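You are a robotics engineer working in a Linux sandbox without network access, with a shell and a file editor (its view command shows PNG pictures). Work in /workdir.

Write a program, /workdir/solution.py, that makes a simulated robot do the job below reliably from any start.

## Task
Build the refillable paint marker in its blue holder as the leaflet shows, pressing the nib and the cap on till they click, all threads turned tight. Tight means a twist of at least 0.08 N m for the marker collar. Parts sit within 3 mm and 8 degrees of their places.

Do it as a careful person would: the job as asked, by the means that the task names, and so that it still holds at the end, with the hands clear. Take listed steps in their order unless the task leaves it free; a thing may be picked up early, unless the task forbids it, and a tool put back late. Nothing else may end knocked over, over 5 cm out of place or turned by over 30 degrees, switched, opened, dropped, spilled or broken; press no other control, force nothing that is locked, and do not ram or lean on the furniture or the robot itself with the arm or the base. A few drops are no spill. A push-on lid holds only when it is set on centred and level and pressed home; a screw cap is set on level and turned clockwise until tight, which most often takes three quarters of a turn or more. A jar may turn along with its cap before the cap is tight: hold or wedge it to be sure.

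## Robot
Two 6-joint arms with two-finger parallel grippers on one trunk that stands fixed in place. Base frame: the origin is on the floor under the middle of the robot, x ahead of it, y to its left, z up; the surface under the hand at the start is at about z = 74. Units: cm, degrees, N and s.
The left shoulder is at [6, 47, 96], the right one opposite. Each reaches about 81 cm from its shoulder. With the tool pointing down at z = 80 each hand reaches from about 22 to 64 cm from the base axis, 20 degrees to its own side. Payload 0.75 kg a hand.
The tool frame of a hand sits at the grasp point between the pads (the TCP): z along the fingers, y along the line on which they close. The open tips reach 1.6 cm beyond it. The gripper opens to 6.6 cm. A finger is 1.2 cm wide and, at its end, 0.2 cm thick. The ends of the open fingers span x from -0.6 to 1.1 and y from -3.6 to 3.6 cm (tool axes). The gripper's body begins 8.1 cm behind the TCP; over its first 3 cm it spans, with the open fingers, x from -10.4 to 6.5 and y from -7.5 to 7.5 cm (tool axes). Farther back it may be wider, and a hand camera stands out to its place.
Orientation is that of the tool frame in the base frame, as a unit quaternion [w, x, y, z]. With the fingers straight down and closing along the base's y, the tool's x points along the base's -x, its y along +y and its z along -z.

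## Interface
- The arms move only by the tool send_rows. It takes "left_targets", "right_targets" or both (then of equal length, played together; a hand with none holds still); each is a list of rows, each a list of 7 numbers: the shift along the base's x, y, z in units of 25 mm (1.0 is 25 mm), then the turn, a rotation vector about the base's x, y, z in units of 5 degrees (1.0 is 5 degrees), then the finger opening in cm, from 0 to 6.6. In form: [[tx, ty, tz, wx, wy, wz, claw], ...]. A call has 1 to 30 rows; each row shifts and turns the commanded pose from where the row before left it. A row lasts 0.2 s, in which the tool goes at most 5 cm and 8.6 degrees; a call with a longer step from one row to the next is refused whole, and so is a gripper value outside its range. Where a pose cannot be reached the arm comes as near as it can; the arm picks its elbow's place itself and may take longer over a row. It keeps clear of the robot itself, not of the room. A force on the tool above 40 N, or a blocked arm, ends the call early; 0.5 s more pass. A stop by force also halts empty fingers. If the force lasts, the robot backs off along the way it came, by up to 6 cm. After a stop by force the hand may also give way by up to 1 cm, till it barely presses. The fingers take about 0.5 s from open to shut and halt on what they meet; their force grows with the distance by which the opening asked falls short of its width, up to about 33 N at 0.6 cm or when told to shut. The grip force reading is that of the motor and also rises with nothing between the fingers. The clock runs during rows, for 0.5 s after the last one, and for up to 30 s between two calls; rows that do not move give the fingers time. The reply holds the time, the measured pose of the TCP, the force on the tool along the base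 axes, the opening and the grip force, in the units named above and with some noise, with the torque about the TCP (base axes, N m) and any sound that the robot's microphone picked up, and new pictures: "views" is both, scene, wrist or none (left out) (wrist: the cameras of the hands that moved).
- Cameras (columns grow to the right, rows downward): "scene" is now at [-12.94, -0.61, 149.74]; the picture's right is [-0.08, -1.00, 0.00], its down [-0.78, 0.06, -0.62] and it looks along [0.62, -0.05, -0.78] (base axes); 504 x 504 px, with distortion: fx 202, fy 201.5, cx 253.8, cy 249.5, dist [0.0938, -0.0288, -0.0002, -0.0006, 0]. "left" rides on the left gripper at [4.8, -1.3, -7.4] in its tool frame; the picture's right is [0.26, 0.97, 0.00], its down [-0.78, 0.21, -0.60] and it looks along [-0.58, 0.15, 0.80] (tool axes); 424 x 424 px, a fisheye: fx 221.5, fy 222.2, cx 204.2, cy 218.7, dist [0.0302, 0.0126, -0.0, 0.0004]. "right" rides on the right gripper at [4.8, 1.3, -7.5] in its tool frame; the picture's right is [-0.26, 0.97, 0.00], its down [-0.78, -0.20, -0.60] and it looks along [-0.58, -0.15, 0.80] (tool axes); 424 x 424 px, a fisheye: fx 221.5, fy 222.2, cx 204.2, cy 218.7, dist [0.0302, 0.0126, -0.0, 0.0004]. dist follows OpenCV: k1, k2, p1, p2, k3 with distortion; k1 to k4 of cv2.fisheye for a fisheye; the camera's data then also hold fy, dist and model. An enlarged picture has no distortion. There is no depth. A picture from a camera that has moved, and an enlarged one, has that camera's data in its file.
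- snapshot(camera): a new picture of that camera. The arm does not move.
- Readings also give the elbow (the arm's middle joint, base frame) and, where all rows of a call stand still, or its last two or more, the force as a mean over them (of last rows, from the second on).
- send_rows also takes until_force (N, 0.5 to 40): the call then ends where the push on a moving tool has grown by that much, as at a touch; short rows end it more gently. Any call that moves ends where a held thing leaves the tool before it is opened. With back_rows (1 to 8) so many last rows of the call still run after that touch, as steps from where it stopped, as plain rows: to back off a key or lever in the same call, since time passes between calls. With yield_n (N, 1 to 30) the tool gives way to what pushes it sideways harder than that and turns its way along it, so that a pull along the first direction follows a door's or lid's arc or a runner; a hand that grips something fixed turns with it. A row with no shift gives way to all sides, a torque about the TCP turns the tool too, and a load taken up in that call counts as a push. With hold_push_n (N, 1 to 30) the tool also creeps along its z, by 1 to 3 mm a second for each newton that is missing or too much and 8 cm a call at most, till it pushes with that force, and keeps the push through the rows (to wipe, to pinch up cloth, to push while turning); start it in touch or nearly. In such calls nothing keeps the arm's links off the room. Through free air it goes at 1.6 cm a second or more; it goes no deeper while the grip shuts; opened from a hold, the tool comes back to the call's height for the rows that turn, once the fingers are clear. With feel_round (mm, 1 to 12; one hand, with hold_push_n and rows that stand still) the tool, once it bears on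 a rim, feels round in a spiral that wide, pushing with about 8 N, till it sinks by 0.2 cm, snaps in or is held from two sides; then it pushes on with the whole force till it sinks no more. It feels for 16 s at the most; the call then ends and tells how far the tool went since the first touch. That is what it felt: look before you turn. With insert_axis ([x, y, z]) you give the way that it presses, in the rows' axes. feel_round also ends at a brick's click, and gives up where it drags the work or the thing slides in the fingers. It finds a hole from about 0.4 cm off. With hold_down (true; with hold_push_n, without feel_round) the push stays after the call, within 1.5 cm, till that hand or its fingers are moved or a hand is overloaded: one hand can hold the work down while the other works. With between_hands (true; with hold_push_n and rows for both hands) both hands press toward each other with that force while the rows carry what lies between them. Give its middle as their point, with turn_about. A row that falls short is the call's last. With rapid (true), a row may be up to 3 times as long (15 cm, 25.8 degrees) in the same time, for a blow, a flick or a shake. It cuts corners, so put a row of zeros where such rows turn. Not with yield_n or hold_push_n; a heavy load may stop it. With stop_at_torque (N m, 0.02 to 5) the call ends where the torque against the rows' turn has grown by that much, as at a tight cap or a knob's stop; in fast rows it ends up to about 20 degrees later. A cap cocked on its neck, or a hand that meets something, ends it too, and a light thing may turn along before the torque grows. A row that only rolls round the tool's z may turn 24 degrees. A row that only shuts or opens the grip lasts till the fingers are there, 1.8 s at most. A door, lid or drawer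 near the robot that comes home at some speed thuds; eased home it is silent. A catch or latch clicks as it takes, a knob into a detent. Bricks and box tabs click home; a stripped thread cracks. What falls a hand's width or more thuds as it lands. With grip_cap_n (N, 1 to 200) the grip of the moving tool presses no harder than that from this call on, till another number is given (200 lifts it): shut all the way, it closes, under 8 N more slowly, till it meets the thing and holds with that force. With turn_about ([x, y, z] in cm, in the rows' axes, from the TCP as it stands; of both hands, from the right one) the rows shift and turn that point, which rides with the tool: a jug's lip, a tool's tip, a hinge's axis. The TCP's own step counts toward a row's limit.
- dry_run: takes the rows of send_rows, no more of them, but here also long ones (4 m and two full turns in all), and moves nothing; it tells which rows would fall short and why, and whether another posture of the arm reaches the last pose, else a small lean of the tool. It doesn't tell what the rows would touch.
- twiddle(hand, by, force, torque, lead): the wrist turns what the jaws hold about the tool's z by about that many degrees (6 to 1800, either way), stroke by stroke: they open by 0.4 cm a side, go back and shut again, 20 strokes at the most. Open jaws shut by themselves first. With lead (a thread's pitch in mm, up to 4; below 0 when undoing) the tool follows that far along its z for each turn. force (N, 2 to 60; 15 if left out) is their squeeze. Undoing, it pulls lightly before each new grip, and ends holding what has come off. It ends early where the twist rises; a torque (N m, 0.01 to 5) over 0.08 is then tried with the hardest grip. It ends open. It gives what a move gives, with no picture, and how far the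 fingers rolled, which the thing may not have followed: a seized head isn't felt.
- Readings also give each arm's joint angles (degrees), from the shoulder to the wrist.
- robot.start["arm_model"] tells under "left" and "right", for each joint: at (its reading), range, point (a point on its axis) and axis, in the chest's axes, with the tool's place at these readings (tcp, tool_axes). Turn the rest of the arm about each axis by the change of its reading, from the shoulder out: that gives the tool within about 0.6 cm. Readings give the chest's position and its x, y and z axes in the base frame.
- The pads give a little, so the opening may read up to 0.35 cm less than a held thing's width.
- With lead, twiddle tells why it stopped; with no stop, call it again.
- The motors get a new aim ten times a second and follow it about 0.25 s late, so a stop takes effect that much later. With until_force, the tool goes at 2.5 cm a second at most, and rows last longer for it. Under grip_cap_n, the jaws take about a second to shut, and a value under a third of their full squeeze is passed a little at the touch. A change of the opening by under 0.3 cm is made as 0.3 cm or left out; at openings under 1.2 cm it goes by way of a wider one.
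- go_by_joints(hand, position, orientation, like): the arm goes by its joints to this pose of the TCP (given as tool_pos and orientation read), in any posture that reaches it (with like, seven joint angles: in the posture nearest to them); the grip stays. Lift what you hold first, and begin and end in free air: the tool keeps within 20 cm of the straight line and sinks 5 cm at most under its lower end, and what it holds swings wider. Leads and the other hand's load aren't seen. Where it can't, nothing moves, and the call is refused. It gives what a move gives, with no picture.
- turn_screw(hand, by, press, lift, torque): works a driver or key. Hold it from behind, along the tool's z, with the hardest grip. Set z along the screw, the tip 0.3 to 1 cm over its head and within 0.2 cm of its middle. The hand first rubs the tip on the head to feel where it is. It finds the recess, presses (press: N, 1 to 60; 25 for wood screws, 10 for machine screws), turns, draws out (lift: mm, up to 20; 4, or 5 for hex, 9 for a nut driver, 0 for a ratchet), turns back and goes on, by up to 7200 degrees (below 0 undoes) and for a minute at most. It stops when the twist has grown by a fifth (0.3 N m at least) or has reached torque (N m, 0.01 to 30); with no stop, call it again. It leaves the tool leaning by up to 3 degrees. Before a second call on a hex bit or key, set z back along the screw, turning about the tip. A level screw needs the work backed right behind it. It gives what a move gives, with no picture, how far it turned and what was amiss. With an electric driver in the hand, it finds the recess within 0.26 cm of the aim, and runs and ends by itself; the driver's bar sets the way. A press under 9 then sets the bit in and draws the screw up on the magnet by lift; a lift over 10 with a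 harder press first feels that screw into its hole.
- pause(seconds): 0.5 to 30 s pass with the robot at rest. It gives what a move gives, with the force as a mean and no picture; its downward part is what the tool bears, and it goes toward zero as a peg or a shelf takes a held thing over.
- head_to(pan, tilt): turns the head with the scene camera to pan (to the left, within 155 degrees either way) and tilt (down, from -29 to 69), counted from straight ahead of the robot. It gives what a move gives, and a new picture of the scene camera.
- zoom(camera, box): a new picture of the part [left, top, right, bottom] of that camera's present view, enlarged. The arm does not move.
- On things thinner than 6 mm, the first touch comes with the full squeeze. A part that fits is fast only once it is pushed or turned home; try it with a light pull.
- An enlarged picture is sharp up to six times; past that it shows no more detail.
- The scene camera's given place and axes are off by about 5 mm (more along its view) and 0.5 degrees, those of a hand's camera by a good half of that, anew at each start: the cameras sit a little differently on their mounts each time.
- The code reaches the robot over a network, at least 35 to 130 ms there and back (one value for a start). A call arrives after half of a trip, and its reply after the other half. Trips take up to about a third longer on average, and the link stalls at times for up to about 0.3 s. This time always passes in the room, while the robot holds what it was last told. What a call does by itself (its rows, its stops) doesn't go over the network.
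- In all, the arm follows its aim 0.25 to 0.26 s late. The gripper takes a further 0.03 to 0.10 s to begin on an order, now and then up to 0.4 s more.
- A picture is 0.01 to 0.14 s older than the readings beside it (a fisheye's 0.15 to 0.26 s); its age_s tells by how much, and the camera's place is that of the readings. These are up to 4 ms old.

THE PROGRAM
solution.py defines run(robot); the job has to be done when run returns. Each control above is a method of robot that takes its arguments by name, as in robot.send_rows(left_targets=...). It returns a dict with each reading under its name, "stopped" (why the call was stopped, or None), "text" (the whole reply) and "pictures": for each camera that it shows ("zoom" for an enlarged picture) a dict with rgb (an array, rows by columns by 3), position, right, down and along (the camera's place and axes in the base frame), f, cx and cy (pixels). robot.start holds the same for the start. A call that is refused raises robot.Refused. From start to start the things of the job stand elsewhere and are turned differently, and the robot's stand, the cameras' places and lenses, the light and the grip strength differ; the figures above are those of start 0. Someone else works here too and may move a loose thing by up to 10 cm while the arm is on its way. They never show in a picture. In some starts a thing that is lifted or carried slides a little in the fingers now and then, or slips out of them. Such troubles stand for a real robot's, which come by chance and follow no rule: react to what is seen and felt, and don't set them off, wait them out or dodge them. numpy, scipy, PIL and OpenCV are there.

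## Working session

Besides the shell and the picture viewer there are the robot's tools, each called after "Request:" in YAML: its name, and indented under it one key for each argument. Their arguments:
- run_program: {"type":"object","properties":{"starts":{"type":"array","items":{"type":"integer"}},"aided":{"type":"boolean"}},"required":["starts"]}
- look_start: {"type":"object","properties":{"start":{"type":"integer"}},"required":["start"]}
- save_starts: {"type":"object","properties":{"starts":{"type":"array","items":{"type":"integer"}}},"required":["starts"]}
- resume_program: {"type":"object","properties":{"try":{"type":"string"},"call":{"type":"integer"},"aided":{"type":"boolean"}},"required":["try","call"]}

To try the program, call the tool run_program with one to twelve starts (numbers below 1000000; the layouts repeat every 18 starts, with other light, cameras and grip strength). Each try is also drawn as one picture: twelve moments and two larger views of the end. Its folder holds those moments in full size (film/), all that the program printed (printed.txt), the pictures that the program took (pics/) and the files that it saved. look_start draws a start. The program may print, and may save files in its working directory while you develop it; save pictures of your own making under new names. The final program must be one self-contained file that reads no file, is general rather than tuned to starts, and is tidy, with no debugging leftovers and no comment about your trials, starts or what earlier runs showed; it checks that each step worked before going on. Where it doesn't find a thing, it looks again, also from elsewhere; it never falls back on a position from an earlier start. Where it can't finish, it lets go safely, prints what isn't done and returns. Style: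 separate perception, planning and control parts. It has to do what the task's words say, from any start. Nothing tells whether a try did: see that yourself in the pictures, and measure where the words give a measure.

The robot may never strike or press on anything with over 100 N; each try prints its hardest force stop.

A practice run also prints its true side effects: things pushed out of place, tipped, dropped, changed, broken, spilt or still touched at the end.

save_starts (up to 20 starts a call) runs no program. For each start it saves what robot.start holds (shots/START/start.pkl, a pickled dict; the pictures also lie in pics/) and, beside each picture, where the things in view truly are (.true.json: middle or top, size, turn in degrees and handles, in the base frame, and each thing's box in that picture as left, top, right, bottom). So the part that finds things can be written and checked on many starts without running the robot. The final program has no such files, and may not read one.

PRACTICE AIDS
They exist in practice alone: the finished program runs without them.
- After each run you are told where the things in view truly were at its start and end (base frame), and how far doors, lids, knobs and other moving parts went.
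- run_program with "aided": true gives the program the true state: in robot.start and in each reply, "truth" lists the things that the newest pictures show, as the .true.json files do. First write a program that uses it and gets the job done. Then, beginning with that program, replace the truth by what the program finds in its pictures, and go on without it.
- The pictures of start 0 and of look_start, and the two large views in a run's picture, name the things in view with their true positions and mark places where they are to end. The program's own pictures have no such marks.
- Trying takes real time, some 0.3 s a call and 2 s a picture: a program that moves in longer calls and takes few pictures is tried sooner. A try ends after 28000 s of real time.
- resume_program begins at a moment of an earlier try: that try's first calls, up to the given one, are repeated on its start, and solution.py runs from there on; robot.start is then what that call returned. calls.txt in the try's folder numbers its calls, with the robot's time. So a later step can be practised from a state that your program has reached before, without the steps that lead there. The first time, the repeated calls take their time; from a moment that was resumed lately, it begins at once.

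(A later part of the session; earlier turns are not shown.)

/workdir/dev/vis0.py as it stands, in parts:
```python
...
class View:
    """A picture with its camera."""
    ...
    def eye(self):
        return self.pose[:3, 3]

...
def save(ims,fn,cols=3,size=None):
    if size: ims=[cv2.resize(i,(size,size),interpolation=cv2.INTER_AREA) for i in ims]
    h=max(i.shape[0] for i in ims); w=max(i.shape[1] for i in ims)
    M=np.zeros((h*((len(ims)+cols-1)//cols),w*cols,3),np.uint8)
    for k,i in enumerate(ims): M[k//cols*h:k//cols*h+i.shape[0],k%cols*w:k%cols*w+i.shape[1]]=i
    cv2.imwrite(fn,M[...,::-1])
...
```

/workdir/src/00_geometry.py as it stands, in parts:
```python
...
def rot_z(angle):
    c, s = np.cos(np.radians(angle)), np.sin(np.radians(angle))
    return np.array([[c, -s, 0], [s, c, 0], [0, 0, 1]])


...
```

```bash
cd /workdir; cat dev/shape.py | head -80; python3 -c "
import json
d=json.load(open('shots/11/pics/000_scene.true.json')) if False else None
"; ls shots/11 shots/11/pics; python3 - <<'E'
import json,glob
f=glob.glob('/workdir/shots/11/pics/*scene*true.json')[0]
d=json.load(open(f))
for t in (d if isinstance(d,list) else d.get('things',d)): print(t)
E
cat solution.py
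```

```text
exec(open('/workdir/dev/vis0.py').read())
from scipy.spatial import cKDTree
def prof(*rows): return [(r[0],r[1],len(r)<3 or r[2],'x') for r in rows]
SHAPES={
'nib':(dict(r=.48,rb=.40,hb=.1,h1=2.75,r2=.36,h2=3.1,rt=.13),lambda p:[Solid(prof((0,0),(p['rb'],0),(p['r'],p['hb'],0),(p['r'],p['h1'],0),(p['r2'],p['h2'],0),(p['rt'],3.3,0),(0,3.3)))]),
'ring':(dict(h=.9,ri=.37,rc=.45,hc=.08),lambda p:[Solid(prof((p['ri'],0),(.75,0),(.75,p['h']),(p['rc'],p['h']),(p['ri'],p['h']-p['hc'])))]),
'valve':(dict(rb=.5,hb=.6,r=.78,h1=2.1,rf=1.,h2=2.8,rs=.28,h3=3.85,rt=.15),lambda p:[Solid(prof((0,0),(p['rb'],0),(p['r'],p['hb'],0),(p['r'],p['h1'],0),(p['rf'],p['h1']),(p['rf'],p['h2']),(p['rs'],p['h2']),(p['rs'],p['h3'],0),(p['rt'],4,0),(0,4)))]),
'collar':(dict(r0=1.38,h1=1.6,r1=1.22,h2=3.2,r2=.95,rc=.6,ri=.5,hc=.1),lambda p:[Solid(prof((1.1,0),(p['r0'],0),(p['r0'],p['h1']),(p['r1'],p['h1'],0),(p['r1'],p['h2']),(p['r2'],p['h2']),(p['r2'],4.5),(p['rc'],4.5),(p['ri'],4.5-p['hc']),(p['ri'],3.,0),(1.1,2.8,0)))]),
'barrel':(dict(a=1.4,hh=2.2,r=1.3,p1=3.1,p2=3.35,p3=7.0,p4=7.5,h1=8.2,h2=8.5,rn=.97,rt=.93,ri=.85),lambda p:[Solid(prof((0,0),(p['a'],0),(p['a'],p['hh']),(0,p['hh'])),True),Solid(prof((0,1),(p['r'],1),(p['r'],p['p1']),(p['r'],p['p2']),(p['r'],p['p3']),(p['r'],p['p4']),(p['r'],p['h1'],0),(p['rn'],p['h2'],0),(p['rn'],9.6,0),(p['rt'],9.9,0),(p['ri'],9.9),(p['ri'],2,0),(0,2)))]),
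'holder':(dict(h0=1.2,h=1.4,rt=5.0,ao=1.85,ai=1.47),lambda p:[Solid(prof((0,0),(5.2,0),(5.2,p['h0'],0),(p['rt'],p['h'],0),(0,p['h']))),Solid(prof((0,1),(p['ao'],1,0),(p['ao'],p['h']+.01),(p['ao'],3.8),(p['ai'],3.8),(p['ai'],1.2,0),(0,1.2)),True)]),
'ball':(dict(rp=.8,hp=1.3,zc=1.6),lambda p:[Solid(prof((0,0),(p['rp'],0),(p['rp'],p['hp']),(0,p['hp']))),Solid(prof(*[(.6*np.sin(a)*(1e-6<a<3.14),p['zc']-.6*np.cos(a),0) for a in np.linspace(0,np.pi,17)]))]),
}
def shapefit(name,items,fixed=(),iters=(6,5,4,3,2,2,1.5),p=None):
    p0,mk=SHAPES[name]; p=dict(p or p0); keys=[k for k in p if k not in fixed]
    poses=[x[1] for x in items]
    for reach in iters:
        J=[];D=[];W=[]
        for i,(v,_) in enumerate(items):
            S=mk(p); P,T,_=visible_edges(S,poses[i],v,.04); u=v.project(P); k=v.within(u); P,T,u=P[k],T[k],u[k]
            n=v.normals(P,T); o,s=v.find_edges(u,n,reach); L=apply(inverse(poses[i]),P); ab=P.mean(0)
            j=np.zeros((len(u),len(keys)+6*len(items)))
            for a,e in enumerate(np.eye(6)): j[:,len(keys)+6*i+a]=((v.project(apply(moved(poses[i],e*1e-3,ab),L))-u)*n).sum(1)/1e-3
            for a,key in enumerate(keys):
                S2=mk({**p,key:p[key]+.004}); eye=apply(inverse(poses[i]),v.eye)
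                P2,T2,_=(np.concatenate(x) for x in zip(*(s_.edges(eye,.01) for s_ in S2)))
                dd,ii=cKDTree(np.c_[P2,.02*T2]).query(np.c_[L,.02*T@poses[i][:3,:3]])
                u2=v.project(apply(poses[i],P2[ii])); n2=v.normals(apply(poses[i],P2[ii]),T2[ii]@poses[i][:3,:3].T)
                j[:,a]=np.where(dd<.03,((u2-u)*unit(n+n2)).sum(1)/.004,0)
            J.append(j);D.append(o);W.append(s/(s+3)); items[i]=(v,ab)
        J,D,W=map(np.concatenate,(J,D,W)); dx=np.zeros(J.shape[1])
        damp=np.diag(np.r_[np.ones(len(keys))*400,np.tile([3,3,3,.1,.1,.1],len(items))])
        for it in range(6):
            r=D-J@dx; w=W/(1+(r/(reach*.5))**2)**2; dx=np.linalg.solve(J.T@(J*w[:,None])+damp,J.T@(w*D))
        for a,key in enumerate(keys): p[key]+=dx[a]
        for i in range(len(items)): poses[i]=moved(poses[i],dx[len(keys)+6*i:][:6],items[i][1])
    print(name,{k:round(float(x),3) for k,x in p.items()},'inl',np.mean(np.abs(r)<.7).round(2))
    return p,poses
def show(v,S,T,hiders=(),size=560):
    P=visible_edges(S,T,v,.08,hiders)[0]; u=v.project(P); c=(u.max(0)+u.min(0))/2; h=min((u.max(0)-u.min(0)).max()/2+10,v.size/2-1); c=np.clip(c,h,v.size-h)
    g=v.rgb; v.rgb=(255*(g/255.)**.7).astype(np.uint8)
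    im=draw(v,[(P,(0,255,0))],size/2/h,np.r_[c-h,c+h]); v.rgb=g
    return cv2.resize(im,(size,size))
if __name__=='__main__':
    R='runs/006_start0/pics/'; ims=[]
    for name,fs,xy,yaw in [('ring',['010'],(50.9,-19.3),0),('holder',['015'],(44.5,-7.5),-90),('nib',['019'],(36.9,-5.5),0),('collar',['024'],(30.1,-11.8),0),('ball',['029'],(32.5,6.5),0),('valve',['036'],(51.7,10),0),('barrel',['041','046'],(32.3,14.5),68+30)]:
        p,mk=SHAPES[name]; items=[]
        for f in fs:
            v=View(loadpic(R+f+'_zoom')); best=None
            for dy in ((0,30) if name in('holder','barrel') else (0,)):
                T=search0(mk(p),pose_of([*xy,75.2],rot_z(yaw+dy)),v,130)
                T,q=fit0(mk(p),T,[v],[1,1,1,4,4,4])
                if best is None or q>best[0]: best=(q,T,dy)
            items.append((v,best[1])); print(name,best[0],best[2],best[1][:3,3],best[1][:3,2])
        vs=[i[0] for i in items]
        p,poses=shapefit(name,items)
        for v,T in zip(vs,poses): ims.append(show(v,mk(p),T,size=480))
    save(ims,'tmp/m.png',4)
shots/11:
pics
start.pkl

shots/11/pics:
000_left.json
000_left.png
000_left.true.json
000_right.json
000_right.png
000_right.true.json
000_scene.json
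000_scene.png
000_scene.true.json
{'name': 'marker barrel', 'centre': [52.5, -4.9, 75.4], 'size': [2.8, 3.2, 9.9], 'yaw': -127.0, 'tilt': 90, 'foot_top_z': [73.2, 77.5], 'box': [293, 230, 314, 246]}
{'name': 'mixing ball', 'centre': [27.5, 21.5, 76.8], 'size': [1.2, 1.2, 1.2], 'yaw': 90.0, 'tilt': 0, 'foot_top_z': [76.2, 77.4]}
{'name': 'marker valve', 'centre': [38.0, 28.0, 77.2], 'size': [2.0, 2.0, 4.0], 'yaw': 49.0, 'tilt': 0, 'foot_top_z': [75.2, 79.2], 'box': [213, 246, 219, 253]}
{'name': 'foam ring', 'centre': [31.3, -17.1, 74.4], 'size': [1.5, 1.5, 0.9], 'yaw': -106.0, 'tilt': 180, 'foot_top_z': [74.0, 74.9], 'box': [331, 287, 336, 292]}
{'name': 'marker collar', 'centre': [31.9, -5.5, 77.4], 'size': [2.8, 2.8, 4.5], 'yaw': -99.0, 'tilt': 0, 'foot_top_z': [75.2, 79.7], 'box': [296, 272, 306, 285]}
{'name': 'felt nib', 'centre': [48.9, 12.9, 75.6], 'size': [1.0, 1.0, 3.3], 'yaw': 57.0, 'tilt': 0, 'foot_top_z': [74.0, 77.3]}
{'name': 'broad marker cap', 'centre': [37.6, -18.8, 75.5], 'size': [3.0, 3.0, 5.6], 'yaw': -1.0, 'tilt': 90, 'foot_top_z': [73.3, 77.7], 'box': [330, 269, 349, 279]}
{'name': 'marker holder', 'centre': [39.5, 7.5, 77.1], 'size': [10.4, 10.4, 3.8], 'yaw': -90.0, 'tilt': 0, 'foot_top_z': [75.2, 79.0], 'box': [255, 246, 283, 269]}
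{'name': 'marker parts board', 'centre': [34.5, 7.5, 75.8], 'size': [45.0, 26.0, 3.6], 'yaw': -90.0, 'tilt': 0, 'foot_top_z': [74.0, 77.6], 'box': [197, 234, 329, 313]}
{'name': 'marker leaflet', 'centre': [65.5, 5.2, 87.3], 'size': [42.0, 19.3, 26.5], 'yaw': -80.0, 'tilt': 0, 'foot_top_z': [74.0, 100.5], 'box': [234, 152, 347, 231]}
import sys; sys.path.insert(0,'/workdir/dev')
from lib0 import *
def run(robot):
    T={x['name'].split()[-1]:np.array(x['centre']) for x in robot.start['truth']}
    rec('start',robot.start)
    Hs={s:Hand(robot,s) for s in ('left','right')}
    goj(Hs['left'],[27,42,103],tool(-13)); goj(Hs['right'],[27,-42,103],tool(13))
    for s,H in Hs.items():
        q0=H.qc(); lag=[]
        for o in (3,-3):
            H.goq(q0+o*np.array([1,1,-1,1,1,1]),n=4); lag.append(H.q()-H.qc())
        log(s,'width',np.abs(lag[0]-lag[1]),'mid',(lag[0]+lag[1])/2)
    r=robot.snapshot(camera='scene'); rec('scene',r); c=r['pictures']['scene']
    B=T['holder']-[5,0,2]
    for dy in (26,0,-26):
        u=proj(c,B+[5,dy,0])[0]
        rec('tile',zoomat(robot,'scene',u,46*c['f']/220,504))
```

View /workdir/start0/pics/000_scene.png

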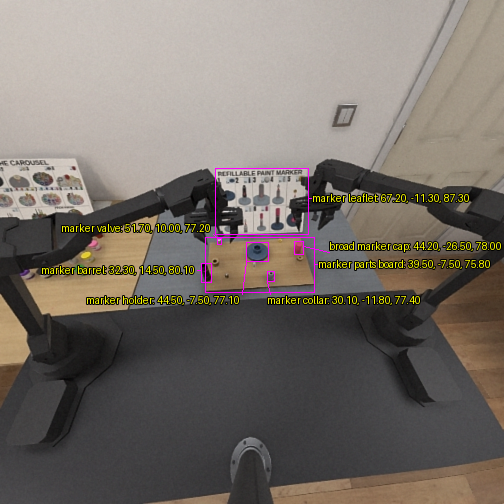

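```bash
cd /workdir; python3 - <<'E'
import pickle,numpy as np
R=pickle.load(open('runs/007_start7/rec.pkl','rb'))
for tag,r in R[2:3]:
    print(tag)
    for k,v in r.items():
        if k=='pictures':
            for c,p in v.items(): print(c,{a:b for a,b in p.items() if a!='rgb'})
        elif k!='truth': print(k,':',str(v)[:600])
d=pickle.load(open('shots/7/start.pkl','rb')); print(d.keys()); print(d['arm_model']['left'])
import cv2
ims=[]
for s in (14,11,5):
    import glob
    R=pickle.load(open(glob.glob(f'runs/00[89]_start{s}/rec.pkl')[0],'rb'))
    im=R[1][1]['pictures']['scene']['rgb'][120:340,140:400]
    ims.append(cv2.resize(im,None,fx=2,fy=2,interpolation=cv2.INTER_CUBIC))
cv2.imwrite('tmp/m.png',np.hstack(ims)[...,::-1])
E
```

```text
('right', 'holder')
stopped : None
text : 3.49 times; it has an f, cx and cy of its own
3.49 times; it has an f, cx and cy of its own : 
zoom {'position': array([28.95, -4.31, 96.79]), 'right': array([-0.5833,  0.8055,  0.1047]), 'down': array([0.5038, 0.2576, 0.8245]), 'along': array([ 0.6372,  0.5336, -0.5561]), 'f': 773.7, 'cx': 174.7, 'cy': 489.3, 'age_s': 0.239}
dict_keys(['stopped', 'text', 'clock', 'left_tool_pos', 'left_orientation', 'left_wrist_force', 'left_moment', 'left_gripper_width', 'left_gripper_force', 'left_joint angles', 'left_elbow', 'right_tool_pos', 'right_orientation', 'right_wrist_force', 'right_moment', 'right_gripper_width', 'right_gripper_force', 'right_joint angles', 'right_elbow', 'chest position', 'chest axes', 'head pan, tilt', 'pictures', 'arm_model'])
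{'at': [50.13, 6.29, 0.0, 79.24, -0.02, 95.41, 49.9], 'range': [[-175.0, 175.0], [-104.0, 70.0], [0.0, 0.0], [2.0, 178.0], [-175.0, 175.0], [-105.0, 126.0], [-175.0, 175.0]], 'point': [[6.0, 47.0, -4.81], [6.0, 47.0, 0.0], [6.0, 47.0, 0.0], [11.9, 39.93, 29.17], [24.69, 24.63, 30.72], [31.08, 16.98, 31.5], [30.97, 17.12, 21.03]], 'axis': [[0.0, 0.0, -1.0], [0.7675, 0.6411, 0.0], [0.0, 0.0, 0.0], [0.7675, 0.6411, 0.0], [-0.6392, 0.7651, -0.0779], [0.7674, 0.6411, 0.0004], [0.0103, -0.013, 0.9999]], 'slides': [False, False, False, False, False, False, False], 'tcp': [30.88, 17.24, 11.53], 'tool_axes': [[-1.0, 0.003, 0.0095], [0.0031, 0.9999, 0.0129], [-0.0095, 0.013, -0.9999]]}
```

View /workdir/tmp/m.png

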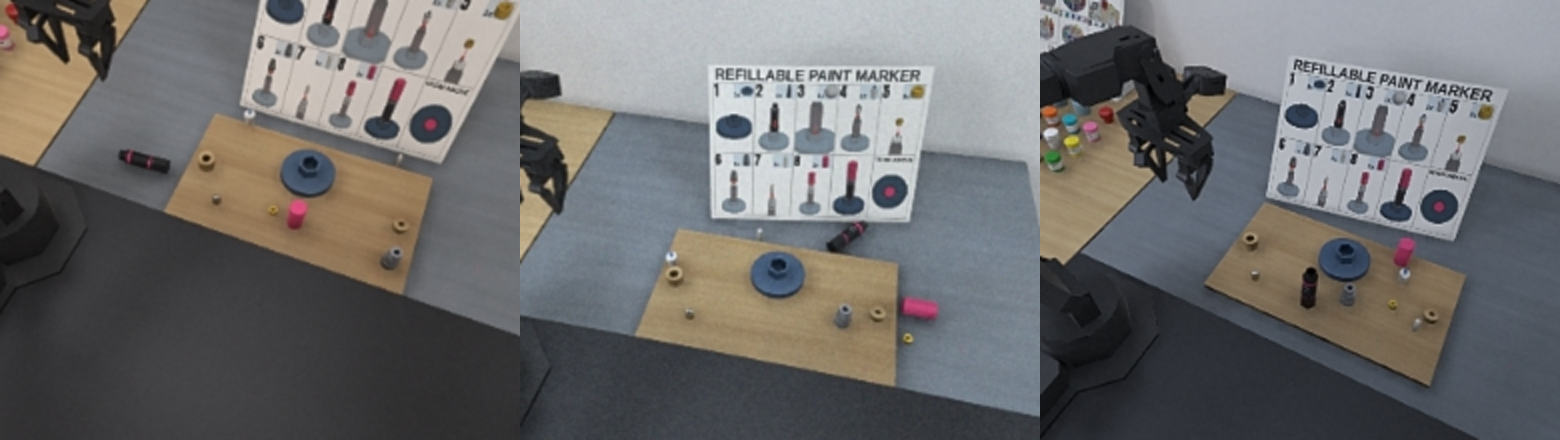

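```bash
cd /workdir; cat > tmp/a.py <<'E'
exec(open('/workdir/dev/vis0.py').read())
import pickle,glob
def at(v,u,z):
    r=v.rays(np.array(u,float)); return v.eye+r*(z-v.eye[2])/r[2]
for s,off,c in ((11,520,[(711,218),(912,220),(709,66),(935,68)]),(5,1040,[(1266,196),(1455,240),(1291,56),(1508,89)])):
    R=pickle.load(open(glob.glob(f'runs/00[89]_start{s}/rec.pkl')[0],'rb'))
    v=View(R[1][1]['pictures']['scene']); t=[x for x in R[0][1]['truth'] if 'leaflet' in x['name']][0]; print(t)
    u=[((x-off)/2+139.75,y/2+119.75) for x,y in c]
    P=np.array([at(v,a,z) for a,z in zip(u,(74,74,100.5,100.5))])
    print((P-t['centre'])@rot_z(t['yaw']+90))
    if s==11:
        for z in (80,83.3): print('plate',at(v,((560-520)/2+140,325/2+120),z),at(v,((1030-520)/2+140,411/2+120),z))
R=pickle.load(open('runs/007_start7/rec.pkl','rb'))
ims=[r['pictures'][t[0]]['rgb'] for t,r in R if len(t)==2 and t[1]=='full']
save(ims[:8],'tmp/m.png',4,380)
E
python3 tmp/a.py
```

```text
{'name': 'marker leaflet', 'centre': [65.5, 5.2, 87.3], 'size': [42.0, 19.3, 26.5], 'yaw': -80.0, 'tilt': 0, 'foot_top_z': [74.0, 100.5]}
[[ -9.003  20.832 -13.3  ]
 [ -8.021 -21.836 -13.3  ]
 [  4.824  20.673  13.2  ]
 [  5.095 -20.659  13.2  ]]
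plate [19.202 40.246 80.   ] [ 20.726 -32.651  80.   ]
plate [17.666 38.416 83.3  ] [ 19.118 -31.026  83.3  ]
{'name': 'marker leaflet', 'centre': [67.2, 21.5, 87.3], 'size': [42.0, 19.3, 26.5], 'yaw': -81.0, 'tilt': 0, 'foot_top_z': [74.0, 100.5]}
[[ -9.785  21.055 -13.3  ]
 [ -9.341 -21.286 -13.3  ]
 [  3.793  20.394  13.2  ]
 [  4.775 -20.62   13.2  ]]
```

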